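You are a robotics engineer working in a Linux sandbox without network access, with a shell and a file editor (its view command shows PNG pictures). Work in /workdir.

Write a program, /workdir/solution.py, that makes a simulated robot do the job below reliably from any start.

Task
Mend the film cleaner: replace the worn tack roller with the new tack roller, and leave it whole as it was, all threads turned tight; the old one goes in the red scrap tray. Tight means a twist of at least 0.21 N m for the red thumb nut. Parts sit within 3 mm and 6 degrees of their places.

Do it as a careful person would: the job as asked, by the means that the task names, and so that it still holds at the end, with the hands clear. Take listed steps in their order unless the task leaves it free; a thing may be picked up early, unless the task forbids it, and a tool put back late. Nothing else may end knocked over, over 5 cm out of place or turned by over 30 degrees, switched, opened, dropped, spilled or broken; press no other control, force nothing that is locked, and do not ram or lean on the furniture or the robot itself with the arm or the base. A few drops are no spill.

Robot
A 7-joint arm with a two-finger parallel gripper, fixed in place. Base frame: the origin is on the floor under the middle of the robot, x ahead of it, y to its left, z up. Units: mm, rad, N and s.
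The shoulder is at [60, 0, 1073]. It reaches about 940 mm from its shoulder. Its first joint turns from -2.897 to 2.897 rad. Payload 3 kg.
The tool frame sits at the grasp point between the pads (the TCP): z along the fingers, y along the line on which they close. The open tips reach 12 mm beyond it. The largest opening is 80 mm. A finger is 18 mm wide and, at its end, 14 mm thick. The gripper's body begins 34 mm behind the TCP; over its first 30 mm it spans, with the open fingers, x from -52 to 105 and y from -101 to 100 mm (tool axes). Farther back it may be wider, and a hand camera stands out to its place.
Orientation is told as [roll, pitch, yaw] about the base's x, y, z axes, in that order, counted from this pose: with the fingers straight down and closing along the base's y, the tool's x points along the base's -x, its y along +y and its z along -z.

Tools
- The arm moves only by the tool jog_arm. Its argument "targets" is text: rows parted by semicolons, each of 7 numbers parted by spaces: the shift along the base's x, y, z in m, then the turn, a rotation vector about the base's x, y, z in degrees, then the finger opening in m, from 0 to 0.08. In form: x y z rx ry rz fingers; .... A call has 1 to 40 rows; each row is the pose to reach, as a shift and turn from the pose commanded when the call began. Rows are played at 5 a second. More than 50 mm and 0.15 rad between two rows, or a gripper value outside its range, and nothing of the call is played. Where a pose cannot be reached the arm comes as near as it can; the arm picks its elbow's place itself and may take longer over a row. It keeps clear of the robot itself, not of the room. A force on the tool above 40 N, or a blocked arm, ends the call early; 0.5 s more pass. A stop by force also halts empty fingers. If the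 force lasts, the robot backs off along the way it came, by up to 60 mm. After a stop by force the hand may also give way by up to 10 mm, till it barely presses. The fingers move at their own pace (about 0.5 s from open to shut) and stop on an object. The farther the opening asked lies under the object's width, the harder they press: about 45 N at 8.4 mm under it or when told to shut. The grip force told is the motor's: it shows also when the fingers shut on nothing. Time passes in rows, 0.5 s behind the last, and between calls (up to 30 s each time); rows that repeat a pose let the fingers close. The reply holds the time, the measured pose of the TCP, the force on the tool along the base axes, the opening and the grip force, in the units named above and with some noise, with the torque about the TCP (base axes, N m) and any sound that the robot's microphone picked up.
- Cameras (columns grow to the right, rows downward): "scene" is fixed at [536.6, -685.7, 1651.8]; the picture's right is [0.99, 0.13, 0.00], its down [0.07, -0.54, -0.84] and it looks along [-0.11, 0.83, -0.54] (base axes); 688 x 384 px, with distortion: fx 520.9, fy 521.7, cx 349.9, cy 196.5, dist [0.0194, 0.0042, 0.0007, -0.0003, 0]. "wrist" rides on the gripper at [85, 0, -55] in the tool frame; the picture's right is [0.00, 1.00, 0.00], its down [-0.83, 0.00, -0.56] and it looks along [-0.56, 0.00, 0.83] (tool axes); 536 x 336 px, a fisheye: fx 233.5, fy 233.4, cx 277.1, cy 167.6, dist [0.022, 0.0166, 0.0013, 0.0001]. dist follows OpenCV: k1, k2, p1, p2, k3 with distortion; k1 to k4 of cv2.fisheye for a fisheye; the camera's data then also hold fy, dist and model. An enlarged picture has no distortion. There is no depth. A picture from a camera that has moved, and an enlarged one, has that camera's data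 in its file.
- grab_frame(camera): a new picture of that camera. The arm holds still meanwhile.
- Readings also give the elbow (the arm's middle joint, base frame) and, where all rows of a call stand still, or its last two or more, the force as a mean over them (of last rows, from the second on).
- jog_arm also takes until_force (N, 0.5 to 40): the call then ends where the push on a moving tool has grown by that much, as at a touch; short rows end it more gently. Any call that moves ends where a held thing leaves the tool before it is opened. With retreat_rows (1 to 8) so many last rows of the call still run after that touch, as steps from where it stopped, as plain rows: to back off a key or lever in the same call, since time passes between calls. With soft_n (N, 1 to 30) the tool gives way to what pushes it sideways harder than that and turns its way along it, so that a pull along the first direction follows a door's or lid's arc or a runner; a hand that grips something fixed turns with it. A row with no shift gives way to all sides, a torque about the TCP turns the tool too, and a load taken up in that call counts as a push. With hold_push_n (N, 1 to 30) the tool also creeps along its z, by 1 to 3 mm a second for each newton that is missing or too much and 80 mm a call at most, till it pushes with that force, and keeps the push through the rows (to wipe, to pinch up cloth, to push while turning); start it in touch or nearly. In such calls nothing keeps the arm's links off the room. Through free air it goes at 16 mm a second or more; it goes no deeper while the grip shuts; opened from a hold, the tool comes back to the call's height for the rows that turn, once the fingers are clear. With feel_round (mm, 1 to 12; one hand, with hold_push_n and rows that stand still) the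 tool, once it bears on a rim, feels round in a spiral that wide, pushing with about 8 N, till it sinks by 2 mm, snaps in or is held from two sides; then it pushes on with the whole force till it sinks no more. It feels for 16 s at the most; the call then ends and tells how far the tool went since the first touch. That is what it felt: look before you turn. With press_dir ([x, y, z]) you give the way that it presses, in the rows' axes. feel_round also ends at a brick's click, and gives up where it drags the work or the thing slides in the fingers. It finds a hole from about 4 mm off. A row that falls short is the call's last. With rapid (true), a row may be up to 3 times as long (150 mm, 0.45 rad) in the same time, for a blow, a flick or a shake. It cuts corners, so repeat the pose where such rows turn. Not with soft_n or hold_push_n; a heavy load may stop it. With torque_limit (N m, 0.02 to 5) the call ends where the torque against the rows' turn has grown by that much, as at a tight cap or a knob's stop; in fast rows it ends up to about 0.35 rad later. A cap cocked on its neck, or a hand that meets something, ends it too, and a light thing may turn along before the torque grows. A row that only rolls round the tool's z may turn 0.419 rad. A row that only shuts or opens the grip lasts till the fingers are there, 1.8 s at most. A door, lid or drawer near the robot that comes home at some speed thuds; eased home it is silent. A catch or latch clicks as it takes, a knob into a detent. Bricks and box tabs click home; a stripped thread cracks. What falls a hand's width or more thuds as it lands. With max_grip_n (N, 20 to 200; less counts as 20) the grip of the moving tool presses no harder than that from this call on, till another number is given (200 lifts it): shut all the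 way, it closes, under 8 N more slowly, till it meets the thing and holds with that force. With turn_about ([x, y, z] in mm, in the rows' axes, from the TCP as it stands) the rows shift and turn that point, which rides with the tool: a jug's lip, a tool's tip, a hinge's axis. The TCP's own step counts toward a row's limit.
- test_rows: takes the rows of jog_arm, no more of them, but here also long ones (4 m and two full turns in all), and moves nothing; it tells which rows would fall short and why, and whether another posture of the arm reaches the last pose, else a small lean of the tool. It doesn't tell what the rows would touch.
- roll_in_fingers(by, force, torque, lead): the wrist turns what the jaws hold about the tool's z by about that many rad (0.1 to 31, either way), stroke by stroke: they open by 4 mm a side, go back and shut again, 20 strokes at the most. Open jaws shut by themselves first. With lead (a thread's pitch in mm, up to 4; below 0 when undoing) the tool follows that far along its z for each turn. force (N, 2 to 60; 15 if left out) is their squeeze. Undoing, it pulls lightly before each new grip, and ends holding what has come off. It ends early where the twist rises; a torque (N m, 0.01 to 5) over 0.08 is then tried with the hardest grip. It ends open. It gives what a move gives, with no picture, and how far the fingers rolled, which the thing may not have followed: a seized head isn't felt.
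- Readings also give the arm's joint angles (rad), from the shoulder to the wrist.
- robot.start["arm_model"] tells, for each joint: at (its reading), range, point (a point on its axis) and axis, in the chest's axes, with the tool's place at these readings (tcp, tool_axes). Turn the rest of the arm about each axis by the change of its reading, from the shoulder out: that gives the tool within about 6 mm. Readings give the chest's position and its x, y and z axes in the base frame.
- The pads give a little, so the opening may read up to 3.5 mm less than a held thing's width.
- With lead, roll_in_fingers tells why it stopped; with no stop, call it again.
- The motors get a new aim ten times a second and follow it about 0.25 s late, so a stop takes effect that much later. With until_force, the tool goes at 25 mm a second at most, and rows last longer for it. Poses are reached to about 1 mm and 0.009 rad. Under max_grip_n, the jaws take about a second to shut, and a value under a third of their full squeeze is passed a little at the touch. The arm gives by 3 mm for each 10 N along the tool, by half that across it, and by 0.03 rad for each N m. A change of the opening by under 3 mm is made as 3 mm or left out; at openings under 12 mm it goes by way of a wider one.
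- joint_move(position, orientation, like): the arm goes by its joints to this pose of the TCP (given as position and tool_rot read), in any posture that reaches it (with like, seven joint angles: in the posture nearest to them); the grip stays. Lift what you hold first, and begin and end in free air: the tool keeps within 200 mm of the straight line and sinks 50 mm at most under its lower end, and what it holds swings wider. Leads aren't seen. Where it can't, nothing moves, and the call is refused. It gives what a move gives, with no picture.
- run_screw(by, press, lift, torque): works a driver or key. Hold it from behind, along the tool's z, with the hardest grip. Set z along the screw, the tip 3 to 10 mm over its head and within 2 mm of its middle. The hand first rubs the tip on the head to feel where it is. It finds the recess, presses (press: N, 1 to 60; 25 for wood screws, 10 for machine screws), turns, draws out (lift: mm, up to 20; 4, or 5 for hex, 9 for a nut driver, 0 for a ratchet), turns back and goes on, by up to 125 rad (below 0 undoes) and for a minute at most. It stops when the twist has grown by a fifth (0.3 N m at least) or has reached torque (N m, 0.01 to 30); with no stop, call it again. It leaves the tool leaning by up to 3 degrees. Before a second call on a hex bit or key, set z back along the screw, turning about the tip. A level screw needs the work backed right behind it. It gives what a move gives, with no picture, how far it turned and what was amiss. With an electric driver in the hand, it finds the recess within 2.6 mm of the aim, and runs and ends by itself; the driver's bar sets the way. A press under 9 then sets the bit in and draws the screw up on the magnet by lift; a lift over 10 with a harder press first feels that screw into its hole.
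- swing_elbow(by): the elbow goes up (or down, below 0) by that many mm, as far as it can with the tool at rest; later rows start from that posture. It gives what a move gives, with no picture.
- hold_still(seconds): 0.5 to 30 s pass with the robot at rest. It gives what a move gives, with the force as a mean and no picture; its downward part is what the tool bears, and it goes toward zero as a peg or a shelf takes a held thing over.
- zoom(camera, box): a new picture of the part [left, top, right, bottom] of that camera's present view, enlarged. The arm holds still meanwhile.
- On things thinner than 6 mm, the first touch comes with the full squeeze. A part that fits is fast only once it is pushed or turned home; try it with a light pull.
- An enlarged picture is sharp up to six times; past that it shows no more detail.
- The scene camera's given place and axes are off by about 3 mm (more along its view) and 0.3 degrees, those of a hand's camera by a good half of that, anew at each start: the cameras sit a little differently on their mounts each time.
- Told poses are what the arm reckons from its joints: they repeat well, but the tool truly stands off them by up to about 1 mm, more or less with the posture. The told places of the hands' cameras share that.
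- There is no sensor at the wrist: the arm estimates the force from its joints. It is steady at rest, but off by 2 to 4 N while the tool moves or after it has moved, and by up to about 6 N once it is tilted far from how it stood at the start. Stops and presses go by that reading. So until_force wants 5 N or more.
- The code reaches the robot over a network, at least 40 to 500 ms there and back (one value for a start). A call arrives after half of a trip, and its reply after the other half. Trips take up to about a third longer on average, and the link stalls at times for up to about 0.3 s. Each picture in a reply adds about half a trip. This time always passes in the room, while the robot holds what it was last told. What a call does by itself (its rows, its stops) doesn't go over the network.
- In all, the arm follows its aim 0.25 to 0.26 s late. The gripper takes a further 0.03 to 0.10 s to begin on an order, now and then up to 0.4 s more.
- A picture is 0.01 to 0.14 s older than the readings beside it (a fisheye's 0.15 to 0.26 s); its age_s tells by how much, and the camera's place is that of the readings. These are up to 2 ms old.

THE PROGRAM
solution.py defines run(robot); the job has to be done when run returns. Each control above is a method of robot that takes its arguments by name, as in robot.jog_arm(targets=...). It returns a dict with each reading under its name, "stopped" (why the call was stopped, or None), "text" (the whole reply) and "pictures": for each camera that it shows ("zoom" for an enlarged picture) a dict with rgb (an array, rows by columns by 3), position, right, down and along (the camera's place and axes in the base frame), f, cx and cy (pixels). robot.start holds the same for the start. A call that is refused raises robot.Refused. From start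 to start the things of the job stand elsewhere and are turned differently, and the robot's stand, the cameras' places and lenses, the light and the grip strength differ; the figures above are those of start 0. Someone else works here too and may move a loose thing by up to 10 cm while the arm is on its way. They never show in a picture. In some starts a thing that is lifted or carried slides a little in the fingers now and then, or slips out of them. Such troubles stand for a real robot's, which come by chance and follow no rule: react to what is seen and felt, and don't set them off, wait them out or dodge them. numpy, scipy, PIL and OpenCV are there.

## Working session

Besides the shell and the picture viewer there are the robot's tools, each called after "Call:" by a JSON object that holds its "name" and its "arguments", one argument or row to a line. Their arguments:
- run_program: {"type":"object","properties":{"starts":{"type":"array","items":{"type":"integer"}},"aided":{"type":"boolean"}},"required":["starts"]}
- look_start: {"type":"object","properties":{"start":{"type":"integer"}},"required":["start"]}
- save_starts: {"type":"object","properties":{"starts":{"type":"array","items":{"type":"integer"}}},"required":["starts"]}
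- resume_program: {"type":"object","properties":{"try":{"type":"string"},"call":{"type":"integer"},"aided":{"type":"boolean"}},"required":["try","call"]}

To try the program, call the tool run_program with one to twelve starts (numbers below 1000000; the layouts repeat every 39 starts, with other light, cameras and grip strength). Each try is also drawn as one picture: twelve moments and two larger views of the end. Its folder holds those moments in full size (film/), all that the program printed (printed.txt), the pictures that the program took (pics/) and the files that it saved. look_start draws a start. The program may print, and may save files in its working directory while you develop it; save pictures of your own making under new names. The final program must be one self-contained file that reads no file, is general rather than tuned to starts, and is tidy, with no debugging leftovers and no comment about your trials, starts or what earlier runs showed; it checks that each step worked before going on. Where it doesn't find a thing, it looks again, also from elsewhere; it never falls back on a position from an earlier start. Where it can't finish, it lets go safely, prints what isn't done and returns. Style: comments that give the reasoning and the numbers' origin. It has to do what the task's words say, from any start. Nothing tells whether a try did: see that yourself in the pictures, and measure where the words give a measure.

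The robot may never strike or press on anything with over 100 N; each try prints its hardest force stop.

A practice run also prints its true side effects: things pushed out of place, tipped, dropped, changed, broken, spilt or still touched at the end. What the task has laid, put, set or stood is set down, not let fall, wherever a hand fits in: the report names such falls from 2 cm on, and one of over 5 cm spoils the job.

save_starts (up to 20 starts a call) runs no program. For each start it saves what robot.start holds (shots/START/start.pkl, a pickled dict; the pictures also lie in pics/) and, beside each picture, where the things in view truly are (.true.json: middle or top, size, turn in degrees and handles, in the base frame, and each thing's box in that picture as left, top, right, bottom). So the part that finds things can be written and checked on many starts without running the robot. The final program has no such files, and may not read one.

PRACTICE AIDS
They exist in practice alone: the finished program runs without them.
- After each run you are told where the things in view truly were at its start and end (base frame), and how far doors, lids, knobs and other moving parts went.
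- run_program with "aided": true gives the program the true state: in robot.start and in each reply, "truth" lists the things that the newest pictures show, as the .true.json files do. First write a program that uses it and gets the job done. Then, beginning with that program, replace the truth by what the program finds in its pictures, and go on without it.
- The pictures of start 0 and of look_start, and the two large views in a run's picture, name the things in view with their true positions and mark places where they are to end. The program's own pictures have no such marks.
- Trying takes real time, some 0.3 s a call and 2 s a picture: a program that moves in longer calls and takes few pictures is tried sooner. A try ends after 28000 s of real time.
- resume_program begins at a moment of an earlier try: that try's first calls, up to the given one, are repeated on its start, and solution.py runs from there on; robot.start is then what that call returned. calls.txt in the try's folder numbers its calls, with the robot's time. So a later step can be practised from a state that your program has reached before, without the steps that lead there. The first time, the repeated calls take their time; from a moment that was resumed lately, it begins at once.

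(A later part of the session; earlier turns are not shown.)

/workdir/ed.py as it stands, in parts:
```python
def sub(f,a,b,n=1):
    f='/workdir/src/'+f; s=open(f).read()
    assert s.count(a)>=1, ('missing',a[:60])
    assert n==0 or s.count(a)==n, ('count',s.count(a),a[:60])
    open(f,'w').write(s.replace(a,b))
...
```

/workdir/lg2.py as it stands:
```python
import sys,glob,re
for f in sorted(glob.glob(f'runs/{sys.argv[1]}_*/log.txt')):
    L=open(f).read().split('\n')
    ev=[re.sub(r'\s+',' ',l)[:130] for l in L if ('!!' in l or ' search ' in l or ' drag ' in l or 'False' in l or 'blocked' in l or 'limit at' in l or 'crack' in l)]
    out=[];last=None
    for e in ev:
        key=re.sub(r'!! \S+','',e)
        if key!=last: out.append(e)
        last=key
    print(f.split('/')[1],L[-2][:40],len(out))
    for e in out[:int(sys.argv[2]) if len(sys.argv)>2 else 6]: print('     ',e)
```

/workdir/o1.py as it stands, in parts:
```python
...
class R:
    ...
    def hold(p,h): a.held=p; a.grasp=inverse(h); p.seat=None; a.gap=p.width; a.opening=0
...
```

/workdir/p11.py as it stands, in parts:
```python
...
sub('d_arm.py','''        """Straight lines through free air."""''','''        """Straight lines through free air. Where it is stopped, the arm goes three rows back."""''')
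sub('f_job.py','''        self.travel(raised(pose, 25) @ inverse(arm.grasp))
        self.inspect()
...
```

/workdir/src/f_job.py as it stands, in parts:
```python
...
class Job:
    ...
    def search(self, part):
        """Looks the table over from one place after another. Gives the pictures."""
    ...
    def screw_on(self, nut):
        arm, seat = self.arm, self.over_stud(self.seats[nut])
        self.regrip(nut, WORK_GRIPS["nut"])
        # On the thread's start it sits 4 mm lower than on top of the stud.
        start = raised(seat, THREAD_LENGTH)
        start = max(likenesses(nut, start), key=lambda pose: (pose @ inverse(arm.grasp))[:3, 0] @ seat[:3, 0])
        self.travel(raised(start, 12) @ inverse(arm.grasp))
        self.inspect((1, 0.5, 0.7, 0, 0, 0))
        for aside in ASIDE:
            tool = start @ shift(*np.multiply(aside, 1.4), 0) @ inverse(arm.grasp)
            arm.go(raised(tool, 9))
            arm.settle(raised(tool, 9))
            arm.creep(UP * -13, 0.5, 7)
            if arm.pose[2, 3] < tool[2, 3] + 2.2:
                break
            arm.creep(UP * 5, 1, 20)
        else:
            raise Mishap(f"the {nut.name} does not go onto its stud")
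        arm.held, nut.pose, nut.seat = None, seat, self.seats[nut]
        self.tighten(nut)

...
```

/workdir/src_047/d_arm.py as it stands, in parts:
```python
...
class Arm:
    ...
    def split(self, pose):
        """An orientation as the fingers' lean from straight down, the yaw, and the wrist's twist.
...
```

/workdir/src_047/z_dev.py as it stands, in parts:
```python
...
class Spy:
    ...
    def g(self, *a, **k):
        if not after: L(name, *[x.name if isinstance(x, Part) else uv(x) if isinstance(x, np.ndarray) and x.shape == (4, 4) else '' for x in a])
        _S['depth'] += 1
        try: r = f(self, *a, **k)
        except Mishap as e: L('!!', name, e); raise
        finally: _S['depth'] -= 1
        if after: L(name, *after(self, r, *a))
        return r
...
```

Call:
{"name": "run_program", "arguments": {
  "starts": [509,534,544,513,478,479,480,481,482,483,484,485]
}}

```text
start 509: the program ran to its end; ended at 1466 s after 359 calls; force stops 0; side effects: none; picture: runs/050_start509/film.png
truly, at the start (base frame, mm): new tack roller middle [318.0, 797.0, 758.0], turned -128.0 degrees; white adhesive roll middle [506.0, 598.0, 837.0], turned -45.0 degrees; yellow bridge bar middle [506.0, 598.0, 862.0], turned -45.0 degrees; red thumb nut middle [426.0, 677.0, 877.0], turned -45.0 degrees; red thumb nut middle [585.0, 518.0, 877.0], turned -45.0 degrees; worn tack roller middle [506.0, 598.0, 801.0], turned -45.0 degrees; red scrap tray top [732.0, 414.0, 744.0], turned -45.0 degrees
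truly, at the end (base frame, mm): new tack roller middle [505.0, 597.0, 801.0], turned 135.0 degrees; white adhesive roll middle [505.0, 597.0, 837.0], turned -45.0 degrees; yellow bridge bar middle [506.0, 598.0, 862.0], turned -45.0 degrees; red thumb nut middle [426.0, 677.0, 877.0], turned 28.0 degrees; red thumb nut middle [585.0, 518.0, 877.0], turned 75.0 degrees; worn tack roller middle [741.0, 421.0, 762.0], turned -45.0 degrees; red scrap tray top [732.0, 414.0, 744.0], turned -45.0 degrees
Done: take off the left thumb nut.
Done: take off the right thumb nut.
Done: take off the bridge bar.
Done: take off the white adhesive roll.
Done: lay the worn tack roller in the tray.
Done: put in the new tack roller.
Done: put in the white adhesive roll.
Done: put in the bridge bar.
Done: tighten the left thumb nut.
Done: tighten the right thumb nut.

start 534: the program ran to its end; ended at 1682 s after 446 calls; force stops 0; side effects: none; picture: runs/050_start534/film.png
truly, at the start (base frame, mm): new tack roller middle [362.0, 753.0, 758.0], turned 103.0 degrees; white adhesive roll middle [541.0, 562.0, 837.0], turned -45.0 degrees; yellow bridge bar middle [541.0, 562.0, 862.0], turned -45.0 degrees; red thumb nut middle [462.0, 641.0, 877.0], turned -45.0 degrees; red thumb nut middle [620.0, 483.0, 877.0], turned -45.0 degrees; worn tack roller middle [541.0, 562.0, 801.0], turned -45.0 degrees; red scrap tray top [684.0, 412.0, 747.0], turned -135.0 degrees
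truly, at the end (base frame, mm): new tack roller middle [540.0, 562.0, 801.0], turned 135.0 degrees; white adhesive roll middle [541.0, 562.0, 837.0], turned -45.0 degrees; yellow bridge bar middle [541.0, 562.0, 862.0], turned -45.0 degrees; red thumb nut middle [462.0, 641.0, 877.0], turned 69.0 degrees; red thumb nut middle [620.0, 483.0, 877.0], turned 104.0 degrees; worn tack roller middle [685.0, 408.0, 765.0], turned -135.0 degrees; red scrap tray top [684.0, 412.0, 747.0], turned -135.0 degrees; red scrap tray middle [684.0, 412.0, 759.0], turned -135.0 degrees
Done: take off the left thumb nut.
Done: take off the right thumb nut.
Done: take off the bridge bar.
Done: take off the white adhesive roll.
Done: lay the worn tack roller in the tray.
Trying again: the new tack roller is not in the fingers.
Done: put in the new tack roller.
Done: put in the white adhesive roll.
Done: put in the bridge bar.
Done: tighten the left thumb nut.
Trying again: the right thumb nut does not go onto its stud.
Done: tighten the right thumb nut.

start 544: the program ran to its end; ended at 1512 s after 421 calls; force stops 0; side effects: none; picture: runs/050_start544/film.png
truly, at the start (base frame, mm): new tack roller middle [723.0, 249.0, 758.0], turned -139.0 degrees; white adhesive roll middle [730.0, -85.0, 837.0], turned -90.0 degrees; yellow bridge bar middle [730.0, -85.0, 862.0], turned -90.0 degrees; red thumb nut middle [730.0, 27.0, 877.0], turned -90.0 degrees; red thumb nut middle [730.0, -197.0, 877.0], turned -90.0 degrees; worn tack roller middle [730.0, -85.0, 801.0], turned -90.0 degrees; red scrap tray top [740.0, -287.0, 748.0], turned 178.0 degrees
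truly, at the end (base frame, mm): new tack roller middle [730.0, -85.0, 801.0], turned -90.0 degrees; white adhesive roll middle [730.0, -85.0, 837.0], turned -90.0 degrees; yellow bridge bar middle [730.0, -85.0, 862.0], turned -90.0 degrees; red thumb nut middle [730.0, 27.0, 877.0], turned 48.0 degrees; red thumb nut middle [730.0, -197.0, 877.0], turned 84.0 degrees; worn tack roller middle [740.0, -282.0, 766.0], turned 175.0 degrees; red scrap tray top [739.0, -287.0, 748.0], turned 178.0 degrees; red scrap tray middle [739.0, -288.0, 759.0], turned 178.0 degrees
Done: take off the left thumb nut.
Trying again: the right thumb nut is not in the fingers.
solution.py:1741: UserWarning: Gimbal lock detected. Setting third angle to zero since it is not possible to uniquely determine all angles.
  if after: L(name, *after(self, r, *a))
Done: take off the right thumb nut.
Done: take off the bridge bar.
Done: take off the white adhesive roll.
Done: lay the worn tack roller in the tray.
Done: put in the new tack roller.
Done: put in the white adhesive roll.
Done: put in the bridge bar.
Done: tighten the left thumb nut.
Done: tighten the right thumb nut.

start 513: the program ran to its end; ended at 1433 s after 360 calls; force stops 0; side effects: none; picture: runs/050_start513/film.png
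truly, at the start (base frame, mm): new tack roller middle [263.0, 770.0, 758.0], turned -75.0 degrees; white adhesive roll middle [506.0, 527.0, 837.0], turned -45.0 degrees; yellow bridge bar middle [506.0, 527.0, 862.0], turned -45.0 degrees; red thumb nut middle [426.0, 606.0, 877.0], turned -45.0 degrees; red thumb nut middle [585.0, 448.0, 877.0], turned -45.0 degrees; worn tack roller middle [506.0, 527.0, 801.0], turned -45.0 degrees; red scrap tray top [732.0, 343.0, 744.0], turned -45.0 degrees
truly, at the end (base frame, mm): new tack roller middle [505.0, 527.0, 801.0], turned -45.0 degrees; white adhesive roll middle [505.0, 527.0, 837.0], turned -45.0 degrees; yellow bridge bar middle [505.0, 527.0, 862.0], turned -45.0 degrees; red thumb nut middle [426.0, 606.0, 877.0], turned 59.0 degrees; red thumb nut middle [585.0, 448.0, 877.0], turned 77.0 degrees; worn tack roller middle [733.0, 343.0, 762.0], turned 142.0 degrees; red scrap tray top [733.0, 343.0, 744.0], turned -45.0 degrees
Done: take off the left thumb nut.
Done: take off the right thumb nut.
Done: take off the bridge bar.
Done: take off the white adhesive roll.
Done: lay the worn tack roller in the tray.
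Done: put in the new tack roller.
Done: put in the white adhesive roll.
Done: put in the bridge bar.
Done: tighten the left thumb nut.
Done: tighten the right thumb nut.

start 478: the program ran to its end; ended at 1393 s after 354 calls; force stops 0; side effects: none; picture: runs/050_start478/film.png
truly, at the start (base frame, mm): new tack roller middle [322.0, 656.0, 758.0], turned -116.0 degrees; white adhesive roll middle [506.0, 527.0, 837.0], turned -45.0 degrees; yellow bridge bar middle [506.0, 527.0, 862.0], turned -45.0 degrees; red thumb nut middle [426.0, 606.0, 877.0], turned -45.0 degrees; red thumb nut middle [585.0, 448.0, 877.0], turned -45.0 degrees; worn tack roller middle [506.0, 527.0, 801.0], turned -45.0 degrees; red scrap tray top [732.0, 343.0, 744.0], turned -45.0 degrees
truly, at the end (base frame, mm): new tack roller middle [506.0, 527.0, 801.0], turned 135.0 degrees; white adhesive roll middle [505.0, 527.0, 837.0], turned -45.0 degrees; yellow bridge bar middle [505.0, 527.0, 862.0], turned -45.0 degrees; red thumb nut middle [426.0, 606.0, 877.0], turned 52.0 degrees; red thumb nut middle [585.0, 448.0, 877.0], turned 71.0 degrees; worn tack roller middle [726.0, 336.0, 762.0], turned 134.0 degrees; red scrap tray top [732.0, 343.0, 744.0], turned -45.0 degrees
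Done: take off the left thumb nut.
Done: take off the right thumb nut.
Done: take off the bridge bar.
Done: take off the white adhesive roll.
Done: lay the worn tack roller in the tray.
Done: put in the new tack roller.
Done: put in the white adhesive roll.
Done: put in the bridge bar.
Done: tighten the left thumb nut.
Done: tighten the right thumb nut.

start 479: the program ran to its end; ended at 1502 s after 355 calls; force stops 0; side effects: none; picture: runs/050_start479/film.png
truly, at the start (base frame, mm): new tack roller middle [287.0, 669.0, 758.0], turned 163.0 degrees; white adhesive roll middle [541.0, 562.0, 837.0], turned -45.0 degrees; yellow bridge bar middle [541.0, 562.0, 862.0], turned -45.0 degrees; red thumb nut middle [462.0, 641.0, 877.0], turned -45.0 degrees; red thumb nut middle [620.0, 483.0, 877.0], turned -45.0 degrees; worn tack roller middle [541.0, 562.0, 801.0], turned -45.0 degrees; red scrap tray top [767.0, 378.0, 744.0], turned -45.0 degrees
truly, at the end (base frame, mm): new tack roller middle [540.0, 562.0, 801.0], turned 135.0 degrees; white adhesive roll middle [541.0, 562.0, 837.0], turned -45.0 degrees; yellow bridge bar middle [540.0, 563.0, 862.0], turned -45.0 degrees; red thumb nut middle [462.0, 641.0, 877.0], turned 65.0 degrees; red thumb nut middle [620.0, 483.0, 877.0], turned 79.0 degrees; worn tack roller middle [776.0, 386.0, 762.0], turned -45.0 degrees; red scrap tray top [767.0, 378.0, 744.0], turned -45.0 degrees
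Done: take off the left thumb nut.
Done: take off the right thumb nut.
Done: take off the bridge bar.
Done: take off the white adhesive roll.
Done: lay the worn tack roller in the tray.
Done: put in the new tack roller.
Done: put in the white adhesive roll.
Done: put in the bridge bar.
Done: tighten the left thumb nut.
Done: tighten the right thumb nut.

start 480: the program ran to its end; ended at 1416 s after 356 calls; force stops 0; side effects: none; picture: runs/050_start480/film.png
truly, at the start (base frame, mm): new tack roller middle [268.0, 789.0, 758.0], turned 10.0 degrees; white adhesive roll middle [435.0, 527.0, 837.0], turned -45.0 degrees; yellow bridge bar middle [435.0, 527.0, 862.0], turned -45.0 degrees; red thumb nut middle [356.0, 606.0, 877.0], turned -45.0 degrees; red thumb nut middle [514.0, 448.0, 877.0], turned -45.0 degrees; worn tack roller middle [435.0, 527.0, 801.0], turned -45.0 degrees; red scrap tray top [661.0, 343.0, 744.0], turned -45.0 degrees
truly, at the end (base frame, mm): new tack roller middle [435.0, 527.0, 801.0], turned -45.0 degrees; white adhesive roll middle [435.0, 527.0, 837.0], turned -45.0 degrees; yellow bridge bar middle [435.0, 528.0, 862.0], turned -45.0 degrees; red thumb nut middle [356.0, 606.0, 877.0], turned 71.0 degrees; red thumb nut middle [514.0, 448.0, 877.0], turned 85.0 degrees; worn tack roller middle [662.0, 343.0, 762.0], turned -52.0 degrees; red scrap tray top [661.0, 343.0, 744.0], turned -45.0 degrees
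Done: take off the left thumb nut.
Done: take off the right thumb nut.
Done: take off the bridge bar.
Done: take off the white adhesive roll.
Done: lay the worn tack roller in the tray.
Done: put in the new tack roller.
Done: put in the white adhesive roll.
Done: put in the bridge bar.
Done: tighten the left thumb nut.
Done: tighten the right thumb nut.

start 481: the program ran to its end; ended at 1576 s after 450 calls; force stops 0; side effects: none; picture: runs/050_start481/film.png
truly, at the start (base frame, mm): new tack roller middle [177.0, 604.0, 758.0], turned -40.0 degrees; white adhesive roll middle [470.0, 491.0, 837.0], turned -45.0 degrees; yellow bridge bar middle [470.0, 491.0, 862.0], turned -45.0 degrees; red thumb nut middle [391.0, 571.0, 877.0], turned -45.0 degrees; red thumb nut middle [549.0, 412.0, 877.0], turned -45.0 degrees; worn tack roller middle [470.0, 491.0, 801.0], turned -45.0 degrees; red scrap tray top [697.0, 308.0, 744.0], turned -45.0 degrees
truly, at the end (base frame, mm): new tack roller middle [470.0, 492.0, 801.0], turned -45.0 degrees; white adhesive roll middle [470.0, 491.0, 837.0], turned -45.0 degrees; yellow bridge bar middle [470.0, 492.0, 862.0], turned -45.0 degrees; red thumb nut middle [391.0, 571.0, 877.0], turned 49.0 degrees; red thumb nut middle [549.0, 412.0, 877.0], turned 44.0 degrees; worn tack roller middle [697.0, 307.0, 762.0], turned 141.0 degrees; red scrap tray top [697.0, 308.0, 744.0], turned -45.0 degrees
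Done: take off the left thumb nut.
Trying again: the right thumb nut is not in the fingers.
Done: take off the right thumb nut.
Done: take off the bridge bar.
Done: take off the white adhesive roll.
Done: lay the worn tack roller in the tray.
Trying again: the new tack roller is not in the fingers.
Done: put in the new tack roller.
Done: put in the white adhesive roll.
Trying again: the bridge bar is not in the fingers.
Done: put in the bridge bar.
Done: tighten the left thumb nut.
Done: tighten the right thumb nut.

start 482: the program ran to its end; ended at 1494 s after 399 calls; force stops 0; side effects: none; picture: runs/050_start482/film.png
truly, at the start (base frame, mm): new tack roller middle [270.0, 793.0, 758.0], turned -106.0 degrees; white adhesive roll middle [470.0, 491.0, 837.0], turned -45.0 degrees; yellow bridge bar middle [470.0, 491.0, 862.0], turned -45.0 degrees; red thumb nut middle [391.0, 571.0, 877.0], turned -45.0 degrees; red thumb nut middle [549.0, 412.0, 877.0], turned -45.0 degrees; worn tack roller middle [470.0, 491.0, 801.0], turned -45.0 degrees; red scrap tray top [697.0, 308.0, 744.0], turned -45.0 degrees
truly, at the end (base frame, mm): new tack roller middle [470.0, 491.0, 801.0], turned 135.0 degrees; white adhesive roll middle [470.0, 491.0, 837.0], turned -45.0 degrees; yellow bridge bar middle [471.0, 492.0, 862.0], turned -45.0 degrees; red thumb nut middle [391.0, 571.0, 877.0], turned 104.0 degrees; red thumb nut middle [549.0, 412.0, 877.0], turned 74.0 degrees; worn tack roller middle [697.0, 308.0, 762.0], turned -45.0 degrees; red scrap tray top [697.0, 308.0, 744.0], turned -45.0 degrees
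Done: take off the left thumb nut.
Done: take off the right thumb nut.
Trying again: the bridge bar is not in the fingers.
Done: take off the bridge bar.
Done: take off the white adhesive roll.
Done: lay the worn tack roller in the tray.
Done: put in the new tack roller.
Done: put in the white adhesive roll.
Done: put in the bridge bar.
Trying again: the left thumb nut is not in the fingers.
Done: tighten the left thumb nut.
Done: tighten the right thumb nut.

start 483: the program ran to its end; ended at 1359 s after 353 calls; force stops 0; side effects: none; picture: runs/050_start483/film.png
truly, at the start (base frame, mm): new tack roller middle [316.0, 687.0, 758.0], turned 91.0 degrees; white adhesive roll middle [506.0, 527.0, 837.0], turned -45.0 degrees; yellow bridge bar middle [506.0, 527.0, 862.0], turned -45.0 degrees; red thumb nut middle [426.0, 606.0, 877.0], turned -45.0 degrees; red thumb nut middle [585.0, 448.0, 877.0], turned -45.0 degrees; worn tack roller middle [506.0, 527.0, 801.0], turned -45.0 degrees; red scrap tray top [732.0, 343.0, 744.0], turned -45.0 degrees
truly, at the end (base frame, mm): new tack roller middle [505.0, 527.0, 801.0], turned 135.0 degrees; white adhesive roll middle [505.0, 527.0, 837.0], turned -45.0 degrees; yellow bridge bar middle [506.0, 528.0, 862.0], turned -45.0 degrees; red thumb nut middle [426.0, 606.0, 877.0], turned 68.0 degrees; red thumb nut middle [585.0, 448.0, 877.0], turned 74.0 degrees; worn tack roller middle [732.0, 344.0, 762.0], turned -45.0 degrees; red scrap tray top [731.0, 344.0, 744.0], turned -45.0 degrees
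Done: take off the left thumb nut.
Done: take off the right thumb nut.
Done: take off the bridge bar.
Done: take off the white adhesive roll.
Done: lay the worn tack roller in the tray.
Done: put in the new tack roller.
Done: put in the white adhesive roll.
Done: put in the bridge bar.
Done: tighten the left thumb nut.
Done: tighten the right thumb nut.

start 484: the program ran to its end; ended at 1481 s after 412 calls; force stops 0; side effects: none; picture: runs/050_start484/film.png
truly, at the start (base frame, mm): new tack roller middle [29.0, 661.0, 758.0], turned 3.0 degrees; white adhesive roll middle [329.0, 562.0, 837.0], turned -45.0 degrees; yellow bridge bar middle [329.0, 562.0, 862.0], turned -45.0 degrees; red thumb nut middle [250.0, 641.0, 877.0], turned -45.0 degrees; red thumb nut middle [408.0, 483.0, 877.0], turned -45.0 degrees; worn tack roller middle [329.0, 562.0, 801.0], turned -45.0 degrees; red scrap tray top [555.0, 378.0, 744.0], turned -45.0 degrees
truly, at the end (base frame, mm): new tack roller middle [329.0, 562.0, 801.0], turned -45.0 degrees; white adhesive roll middle [329.0, 562.0, 837.0], turned -45.0 degrees; yellow bridge bar middle [328.0, 562.0, 862.0], turned -45.0 degrees; red thumb nut middle [250.0, 641.0, 877.0], turned 68.0 degrees; red thumb nut middle [408.0, 483.0, 877.0], turned -125.0 degrees; worn tack roller middle [555.0, 378.0, 762.0], turned 128.0 degrees; red scrap tray top [555.0, 378.0, 744.0], turned -45.0 degrees; leaflet middle [537.0, 686.0, 873.0], turned -44.0 degrees
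Done: take off the left thumb nut.
Done: take off the right thumb nut.
Done: take off the bridge bar.
Done: take off the white adhesive roll.
Done: lay the worn tack roller in the tray.
Done: put in the new tack roller.
Done: put in the white adhesive roll.
Trying again: the bridge bar is not in the fingers.
Done: put in the bridge bar.
Done: tighten the left thumb nut.
Done: tighten the right thumb nut.

start 485: the program ran to its end; ended at 1460 s after 383 calls; force stops 0; side effects: none; picture: runs/050_start485/film.png
truly, at the start (base frame, mm): new tack roller middle [456.0, 666.0, 758.0], turned -29.0 degrees; white adhesive roll middle [541.0, 421.0, 837.0], turned -45.0 degrees; yellow bridge bar middle [541.0, 421.0, 862.0], turned -45.0 degrees; red thumb nut middle [462.0, 500.0, 877.0], turned -45.0 degrees; red thumb nut middle [620.0, 342.0, 877.0], turned -45.0 degrees; worn tack roller middle [541.0, 421.0, 801.0], turned -45.0 degrees; red scrap tray top [767.0, 237.0, 744.0], turned -45.0 degrees
truly, at the end (base frame, mm): new tack roller middle [541.0, 420.0, 801.0], turned -45.0 degrees; white adhesive roll middle [541.0, 421.0, 837.0], turned -45.0 degrees; yellow bridge bar middle [542.0, 421.0, 862.0], turned -45.0 degrees; red thumb nut middle [462.0, 500.0, 877.0], turned 39.0 degrees; red thumb nut middle [620.0, 342.0, 877.0], turned 58.0 degrees; worn tack roller middle [767.0, 237.0, 762.0], turned 135.0 degrees; red scrap tray top [767.0, 237.0, 744.0], turned -45.0 degrees
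Done: take off the left thumb nut.
Done: take off the right thumb nut.
Trying again: the bridge bar is not in the fingers.
Done: take off the bridge bar.
Done: take off the white adhesive roll.
Done: lay the worn tack roller in the tray.
Done: put in the new tack roller.
Trying again: the white adhesive roll is not in the fingers.
Done: put in the white adhesive roll.
Done: put in the bridge bar.
Done: tighten the left thumb nut.
Done: tighten the right thumb nut.
```

```bash
cd /workdir; tac runs/050_start534/log.txt | sed '/===== right/q' | tac | grep -v " route \|plan_pick" | cut -c1-185 | head -60; sed -n 1p runs/050_start534/log.txt
```

```text
 1293.1 #323 ===== right thumb nut
 1293.1 #323 pick right thumb nut (15.4 -780.0 -733.5|r0.0 p0.0 y45.0)
 1299.3 #326  spot right thumb nut True (76.0 -166.1 8.5|r0.0 p0.0 y2.8) (1.0, 1.0) n 4 
 1309.3 #332  settle (75.6 -165.3 43.6|r-0.3 p0.1 y-87.7) want (75.4 -165.4 43.9|r0.0 p0.0 y-87.5) j3 0.155
 1315.2 #334  close_on right thumb nut 28.6 44.1 (75.3 -165.8 13.9|r-0.3 p0.1 y-87.7)
 1317.3 #335 screw_on right thumb nut
 1323.3 #338  inspect (114.0 -1.5 153.4|r0.1 p-0.1 y-49.0) (0.96, 0.98) n 4 hold [-2.2  0.   8.4] tool (112.6 0.2 161.8|r-0.2 p0.0 y-49.0) 
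 1338.2 #349  settle (110.7 1.5 160.7|r-0.3 p0.2 y-49.3) want (110.6 1.7 160.9|r-0.3 p0.1 y-49.2) j3 0.279
 1338.2 #350  > jog_arm {'until_force': 7} stopped in row 13: FORCE [] [-1.3, -0.5, 1.7] 28.4  z 898.1 j3,7 [0.279, -0.672]  1341.8
 1358.1 #362  settle (112.2 0.2 160.8|r-0.3 p0.2 y-49.3) want (111.5 0.6 160.9|r-0.3 p0.1 y-49.2) j3 0.279
 1358.1 #363  > jog_arm {'until_force': 7} stopped in row 22: FORCE [] [0.8, 0.5, 3.1] 28.4  z 893.7 j3,7 [0.278, -0.672]  1363.4
 1367.9 #366  settle (109.9 2.8 161.2|r-0.3 p0.2 y-49.3) want (109.7 2.7 160.9|r-0.3 p0.1 y-49.2) j3 0.279
 1367.9 #367  > jog_arm {'until_force': 7} stopped in row 12: FORCE [] [-0.5, -2.0, 1.7] 28.4  z 898.1 j3,7 [0.279, -0.67]  1371.1
 1376.7 #371  settle (111.8 2.8 161.1|r-0.3 p-0.2 y-49.4) want (111.7 2.6 160.9|r-0.3 p0.1 y-49.2) j3 0.278
 1376.7 #372  > jog_arm {'until_force': 7} stopped in row 14: FORCE [] [0.6, -0.7, 1.5] 28.4  z 898.3 j3,7 [0.276, -0.668]  1380.5
 1383.5 #374  settle (109.7 0.6 160.6|r-0.3 p0.4 y-49.4) want (109.5 0.8 160.9|r-0.3 p0.1 y-49.2) j3 0.281
 1383.5 #375  > jog_arm {'until_force': 7} stopped in row 13: FORCE [] [-0.5, 0.5, 1.5] 28.4  z 898.4 j3,7 [0.281, -0.668]  1387.2
 1391.7 #378  settle (112.5 -0.4 161.1|r-0.3 p0.4 y-49.4) want (112.4 -0.4 160.9|r-0.3 p0.1 y-49.2) j3 0.281
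 1391.7 #379  > jog_arm {'until_force': 7} stopped in row 14: FORCE [] [2.1, 0.5, 0.2] 28.4  z 893.8 j3,7 [0.279, -0.67]  1395.5
 1398.5 #381  settle (108.5 4.0 160.9|r-0.3 p-0.2 y-49.0) want (108.8 3.8 160.9|r-0.3 p0.1 y-49.2) j3 0.279
 1398.5 #382  > jog_arm {'until_force': 7} stopped in row 13: FORCE [] [-1.0, -0.9, 1.3] 28.4  z 898.2 j3,7 [0.279, -0.672]  1402.0
 1413.0 #390  settle (112.5 1.4 160.4|r-0.4 p0.0 y-49.3) want (112.6 1.5 160.9|r-0.3 p0.1 y-49.2) j3 0.279
 1413.0 #391  > jog_arm {'until_force': 7} stopped in row 12: FORCE [] [-1.2, -1.3, 0.7] 28.4  z 898.3 j3,7 [0.279, -0.672]  1416.3
 1423.4 #396  settle (108.5 2.1 160.3|r-0.4 p0.0 y-49.3) want (108.6 1.8 160.9|r-0.3 p0.1 y-49.2) j3 0.279
 1423.4 #397  > jog_arm {'until_force': 7} stopped in row 13: FORCE [] [-1.0, -1.2, 1.8] 28.4  z 898.5 j3,7 [0.279, -0.667]  1426.9
 1443.3 #409  settle (110.2 -0.1 160.9|r-0.1 p0.2 y-49.0) want (110.5 -0.3 160.9|r-0.3 p0.1 y-49.2) j3 0.281
 1443.3 #410  > jog_arm {'until_force': 7} stopped in row 11: FORCE [] [-1.0, -1.0, 1.7] 28.4  z 898.5 j3,7 [0.281, -0.672]  1446.5
 1458.8 #419  settle (110.5 3.8 160.6|r-0.2 p-0.1 y-49.4) want (110.8 3.7 160.9|r-0.3 p0.1 y-49.2) j3 0.278
 1458.8 #420  > jog_arm {'until_force': 7} stopped in row 13: FORCE [] [-0.6, -1.1, 2.0] 28.4  z 898.4 j3,7 [0.278, -0.667]  1462.3
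 1464.3 #421  !! screw_on the right thumb nut does not go onto its stud
 1464.3 #421 get_clear
 1466.8 #422 screw_on right thumb nut
 1469.8 #425  inspect (110.6 0.9 154.9|r0.1 p0.3 y-48.9) (1.0, 1.0) n 1 hold [-0.8  0.   9.6] tool (110.1 1.6 164.5|r-0.2 p0.4 y-48.9) 
 1474.2 #428  settle (111.7 0.8 161.5|r-0.2 p0.4 y-49.4) want (111.5 0.7 162.1|r-0.3 p0.1 y-49.2) j3 0.281
 1474.2 #429  > jog_arm {'until_force': 7} stopped in row 22: FORCE [] [0.8, -0.4, 2.3] 28.4  z 894.2 j3,7 [0.279, -0.668]  1479.5
 1479.5 #429  tighten right thumb nut
 1479.5 #430   > roll_in_fingers {'by': 31, 'force': 20, 'lead': 1.25, 'torque': 0.33}  [] [-0.4, -1.3, 2.2] 44.8 18.326 z 890.1 j3,7 [-0.141, 1.782]  1542.3
 1544.2 #432   > roll_in_fingers {'by': 31, 'force': 20, 'lead': 1.25, 'torque': 0.33}  [] [0.0, -0.6, 2.3] 44.8 15.708 z 882.1 j3,7 [-0.145, 1.789]  1605.8
 1607.3 #434   > roll_in_fingers {'by': 31, 'force': 60, 'lead': 1.25, 'torque': 0.33} the twist at the wrist rose to the torque asked for [] [-1.2, -0.1, 1.5] 44.6 3.648 z 884.0 j3,7 [
 1643.5 #436   > roll_in_fingers {'by': 6, 'force': 60, 'lead': 1.25, 'torque': 0.33} the twist at the wrist rose to the torque asked for [] [-0.5, 0.4, 0.3] 44.6 0.0 z 884.9 j3,7 [0.44
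 1658.6 #437   settle (112.1 0.0 143.5|r-0.2 p-0.1 y-49.2) want (112.0 0.0 143.5|r0.0 p0.0 y-49.2) j3 0.318
 1675.9 #444   seated right thumb nut True (112.1 -0.0 136.6|r0.0 p0.0 y-0.0) (0.99, 0.99) 
 1675.9 #444 get_clear
 1682.2 #446 end; real 1230 cpu 30
   74.7 #37 measure_machine [540.87 562.27 739.48] -45.02016926811551 (0.96, 0.98) [ 2.4  -0.29 -2.12] 
```

```bash
cd /workdir; cat > q10.py <<'E'
import glob,re,numpy as np,collections
num=lambda s:[float(x) for x in re.findall(r'-?\d+\.?\d*',s)]
R=[]
for f in sorted(glob.glob('runs/04[0789]*/log.txt')+glob.glob('runs/039*/log.txt')+glob.glob('runs/05*/log.txt')):
    L=open(f).read().split('\n'); z0=num(L[0][L[0].index('['):])[2]
    for i,l in enumerate(L):
        if re.search(r'\d screw_on \w+ thumb nut$',l):
            seq=[];hold=None;want=None;xy=None
            for x in L[i+1:]:
                if 'tighten' in x or '!!' in x: break
                if 'inspect' in x: hold=num(x.split('hold')[1])[:3]
                if 'settle' in x: want=num(x.split('want')[1])[2]-9
                if "'until_force': 7" in x and want: seq.append(round(float(re.search(r' z ([\d.]+)',x)[1])-z0-want,1))
            if seq and hold: R.append((f.split('/')[1],l.split()[3],hold[2],seq))
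a=np.array([r[3][-1] for r in R]); print(len(R),np.percentile(a,[0,5,25,50,75,95,100]))
print(np.percentile([r[2] for r in R],[0,5,25,50,75,95,100]))
for r in R:
    if len(r[3])>1 or r[3][-1]>1.3: print(r)
E
python q10.py
```

```text
139 [0.  0.6 0.8 1.  1.1 1.4 7. ]
[ 4.6   4.7   5.1   5.4   5.7   6.51 12.4 ]
('039_start400', 'left', 5.7, [4.4, 1.1])
('039_start403', 'left', 8.0, [5.6, 1.5])
('040_start418', 'left', 4.9, [1.4])
('047_start448', 'right', 5.0, [4.3, 5.3, 5.1, 5.1, 0.8])
('049_start471', 'right', 8.5, [5.2, 1.3])
('049_start473', 'right', 6.6, [1.4])
('049_start474', 'left', 5.7, [1.4])
('049_start477', 'right', 12.4, [5.5, 1.8])
('050_start479', 'right', 5.4, [1.4])
('050_start513', 'left', 5.4, [1.5])
('050_start534', 'right', 8.4, [6.7, 2.3, 6.7, 6.9, 7.0, 2.4, 6.8, 6.9, 7.1, 7.1, 7.0])
('050_start534', 'right', 9.6, [1.6])
```

```bash
cd /workdir; python - <<'E'
from ed import *
sub('f_job.py','''            if arm.pose[2, 3] < tool[2, 3] + 2.2:
                break
''','''            if arm.pose[2, 3] < tool[2, 3] + 3.2:  # midway: a touch is felt about 1 mm before its place
                break
''')
E
sed -n '/def screw_on/,/def tighten/p' src/f_job.py; python lg2.py 050 3 | grep -v "not in the fingers\|on_machine" | head -40
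```

```text
    def screw_on(self, nut):
        arm, seat = self.arm, self.over_stud(self.seats[nut])
        self.regrip(nut, WORK_GRIPS["nut"])
        # On the thread's start it sits 4 mm lower than on top of the stud.
        start = raised(seat, THREAD_LENGTH)
        start = max(likenesses(nut, start), key=lambda pose: (pose @ inverse(arm.grasp))[:3, 0] @ seat[:3, 0])
        self.travel(raised(start, 12) @ inverse(arm.grasp))
        self.inspect((1, 0.5, 0.7, 0, 0, 0))
        for aside in ASIDE:
            tool = start @ shift(*np.multiply(aside, 1.4), 0) @ inverse(arm.grasp)
            arm.go(raised(tool, 9))
            arm.settle(raised(tool, 9))
            arm.creep(UP * -13, 0.5, 7)
            if arm.pose[2, 3] < tool[2, 3] + 3.2:  # midway: a touch is felt about 1 mm before its place
                break
            arm.creep(UP * 5, 1, 20)
        else:
            raise Mishap(f"the {nut.name} does not go onto its stud")
        arm.held, nut.pose, nut.seat = None, seat, self.seats[nut]
        self.tighten(nut)

    def tighten(self, nut):
050_start478  1393.0 #354 end; real 1027 cpu 22 0
050_start479  1501.7 #355 end; real 1082 cpu 22 0
050_start480  1415.5 #356 end; real 1068 cpu 29 0
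050_start481  1575.8 #450 end; real 1132 cpu 36 5
050_start482  1494.3 #399 end; real 1101 cpu 30 3
050_start483  1358.7 #353 end; real 1045 cpu 23 0
050_start484  1481.2 #412 end; real 1106 cpu 29 2
050_start485  1459.7 #383 end; real 1076 cpu 24 3
050_start509  1465.9 #359 end; real 1064 cpu 22 0
050_start513  1433.0 #360 end; real 1054 cpu 23 0
050_start534  1682.2 #446 end; real 1230 cpu 30 2
       1464.3 #421 !! screw_on the right thumb nut does not go onto its stud
050_start544  1512.1 #421 end; real 1125 cpu 29 2
```

```bash
cd /workdir; cat > q11.py <<'E'
import glob,re,numpy as np,collections
num=lambda s:[float(x) for x in re.findall(r'-?\d+\.?\d*',s)]
S=collections.defaultdict(list)
for f in sorted(glob.glob('runs/04[0789]*/log.txt')+glob.glob('runs/039*/log.txt')+glob.glob('runs/05*/log.txt')):
    r=f.split('/')[1]; L=open(f).read().split('\n'); z0=num(L[0][L[0].index('['):])[2]
    S['machine share'].append((num(L[0][L[0].index('('):])[0],r))
    want=None; part=None; rolls=0
    for i,l in enumerate(L):
        if '!!' in l: continue
        if '=====' in l: part=l.split('===== ')[1].split()[0]
        if ' spot ' in l and 'True' in l:
            v=num(l[l.index('('):]); 
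            if int(l.split(' n ')[1].split()[0])<=2: S['spot '+l.split('spot ')[1].split()[0]].append(((v[6]+v[7])/2,r))
            else: S['spot fits '+l.split('spot ')[1].split()[0]].append((int(l.split(' n ')[1].split()[0]),r))
        if 'in_tray' in l: S['in_tray'].append((num(l[l.index('('):])[6],r))
        if 'settle' in l:
            a,b=num(l.split('settle')[1])[:3],num(l.split('want')[1])[:3]; want=b
            S['settle'].append((np.hypot(a[0]-b[0],a[1]-b[1]),r))
        if 'close_on' in l:
            p=l.split('close_on ')[1].split()[0]; g=num(l.split('close_on')[1]); S['gap '+p].append((g[0],r))
            if want and g[4]<40: S['pick dz'].append((g[4]-(want[2]-30),r))
            elif want and p in('bridge','white','worn'): S['lift dz'].append((g[4]-(want[2]-32),r))
        if "'by': -31" in l: rolls+=1
        if 'close_on' in l and rolls: S['unscrew calls'].append((rolls,r)); rolls=0
        if 'seated' in l and 'nut' in l:
            k=max(n for n,x in enumerate(L[:i]) if 'tighten' in x); S['tighten calls'].append((sum('roll_in' in x for x in L[k:i]),r))
for k,v in sorted(S.items()):
    a=np.array([x[0] for x in v]); print(f'{k:18}',len(a),np.percentile(a,[0,2,50,98,100]).round(2),v[a.argmin()][1],v[a.argmax()][1])
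E
python q11.py
```

```text
gap bridge         152 [39.5 39.6 39.8 40.  40. ] 039_start410 039_start400
gap left           152 [28.2 28.4 28.9 29.3 30. ] 047_start442 050_start479
gap new            121 [33.1 33.1 33.5 36.  36. ] 039_start408 048_start462
gap right          143 [28.1 28.3 28.6 29.3 29.3] 039_start410 039_start402
gap white          153 [33.1 33.1 33.3 33.5 33.6] 039_start401 050_start485
gap worn           82 [33.2  33.26 33.5  33.7  33.7 ] 039_start304 039_start400
in_tray            72 [0.18 0.65 0.9  1.   1.  ] 048_start466 040_start414
lift dz            214 [-1.1 -0.6  0.1  0.7  1. ] 048_start461 040_start418
machine share      72 [0.88 0.89 0.92 0.96 0.97] 048_start464 040_start417
pick dz            446 [-1.2  -0.91  0.    1.3   2.2 ] 048_start465 049_start477
settle             1319 [0.   0.   0.3  0.64 1.14] 039_start304 040_start416
spot bridge        161 [0.86 0.91 1.   1.   1.  ] 048_start460 039_start304
spot fits bridge   3 [3.   3.   3.   3.96 4.  ] 039_start405 050_start484
spot fits left     169 [ 3.  3.  4. 38. 69.] 039_start304 047_start450
spot fits new      55 [ 3.    3.   21.   41.92 50.  ] 040_start418 039_start304
spot fits right    155 [ 3.    3.    4.   11.44 25.  ] 039_start304 047_start450
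spot fits scrap    75 [ 4.    5.92  8.    9.   11.  ] 040_start417 040_start417
spot fits white    42 [ 3.  3. 40. 51. 51.] 047_start445 039_start304
spot fits worn     5 [ 4.    4.16  8.   48.4  50.  ] 047_start451 049_start490
spot left          12 [0.94 0.95 0.98 1.   1.  ] 040_start419 047_start442
spot new           201 [0.8  0.82 0.88 1.   1.  ] 048_start465 039_start304
spot right         4 [0.98 0.98 1.   1.   1.  ] 050_start481 050_start481
spot scrap         151 [0.82 0.84 0.98 1.   1.  ] 039_start409 039_start304
spot white         134 [0.81 0.83 0.85 1.   1.  ] 049_start476 039_start407
spot worn          21 [0.81 0.81 0.85 0.94 0.96] 049_start490 047_start451
tighten calls      139 [4. 4. 4. 4. 4.] 039_start304 039_start304
unscrew calls      143 [3. 3. 3. 3. 3.] 039_start304 039_start304
```

```bash
cd /workdir; python - <<'E'
from ed import *
sub('f_job.py','''        # On the thread's start it sits 4 mm lower than on top of the stud.
''','''        # On the thread's start it sits 4 mm lower than on top of the stud, and a touch is felt
        # about 1 mm early: a stop within 3.2 mm of the start means that it is on.
''')
sub('f_job.py',''' + 3.2:  # midway: a touch is felt about 1 mm before its place
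''',''' + 3.2:
''')
E
./build.sh final; cp -r src src_051; awk 'length>120' solution.py; grep -c "pickle\|log.txt" solution.py; tail -16 solution.py; md5sum solution.py
```

```text
0
def ends(part, grasp):
    """The part's two ends in the tool frame."""
    return moved(grasp, np.outer((-0.9, 0.9), part.half * (1, 0, 0)))


def run(robot):
    job = Job(robot)
    steps = job.steps()
    try:
        job.prepare()
        while steps:
            job.bring(*steps[0][1:])
            print(f"Done: {steps.pop(0)[0]}.")
    except (Mishap, robot.Refused) as trouble:
        print(f"Stopped: {trouble}. Not done: {'; '.join(step[0] for step in steps)}.")
    job.finish()
4a6f0dd22967099fabe926e1da4ac294  solution.py
```

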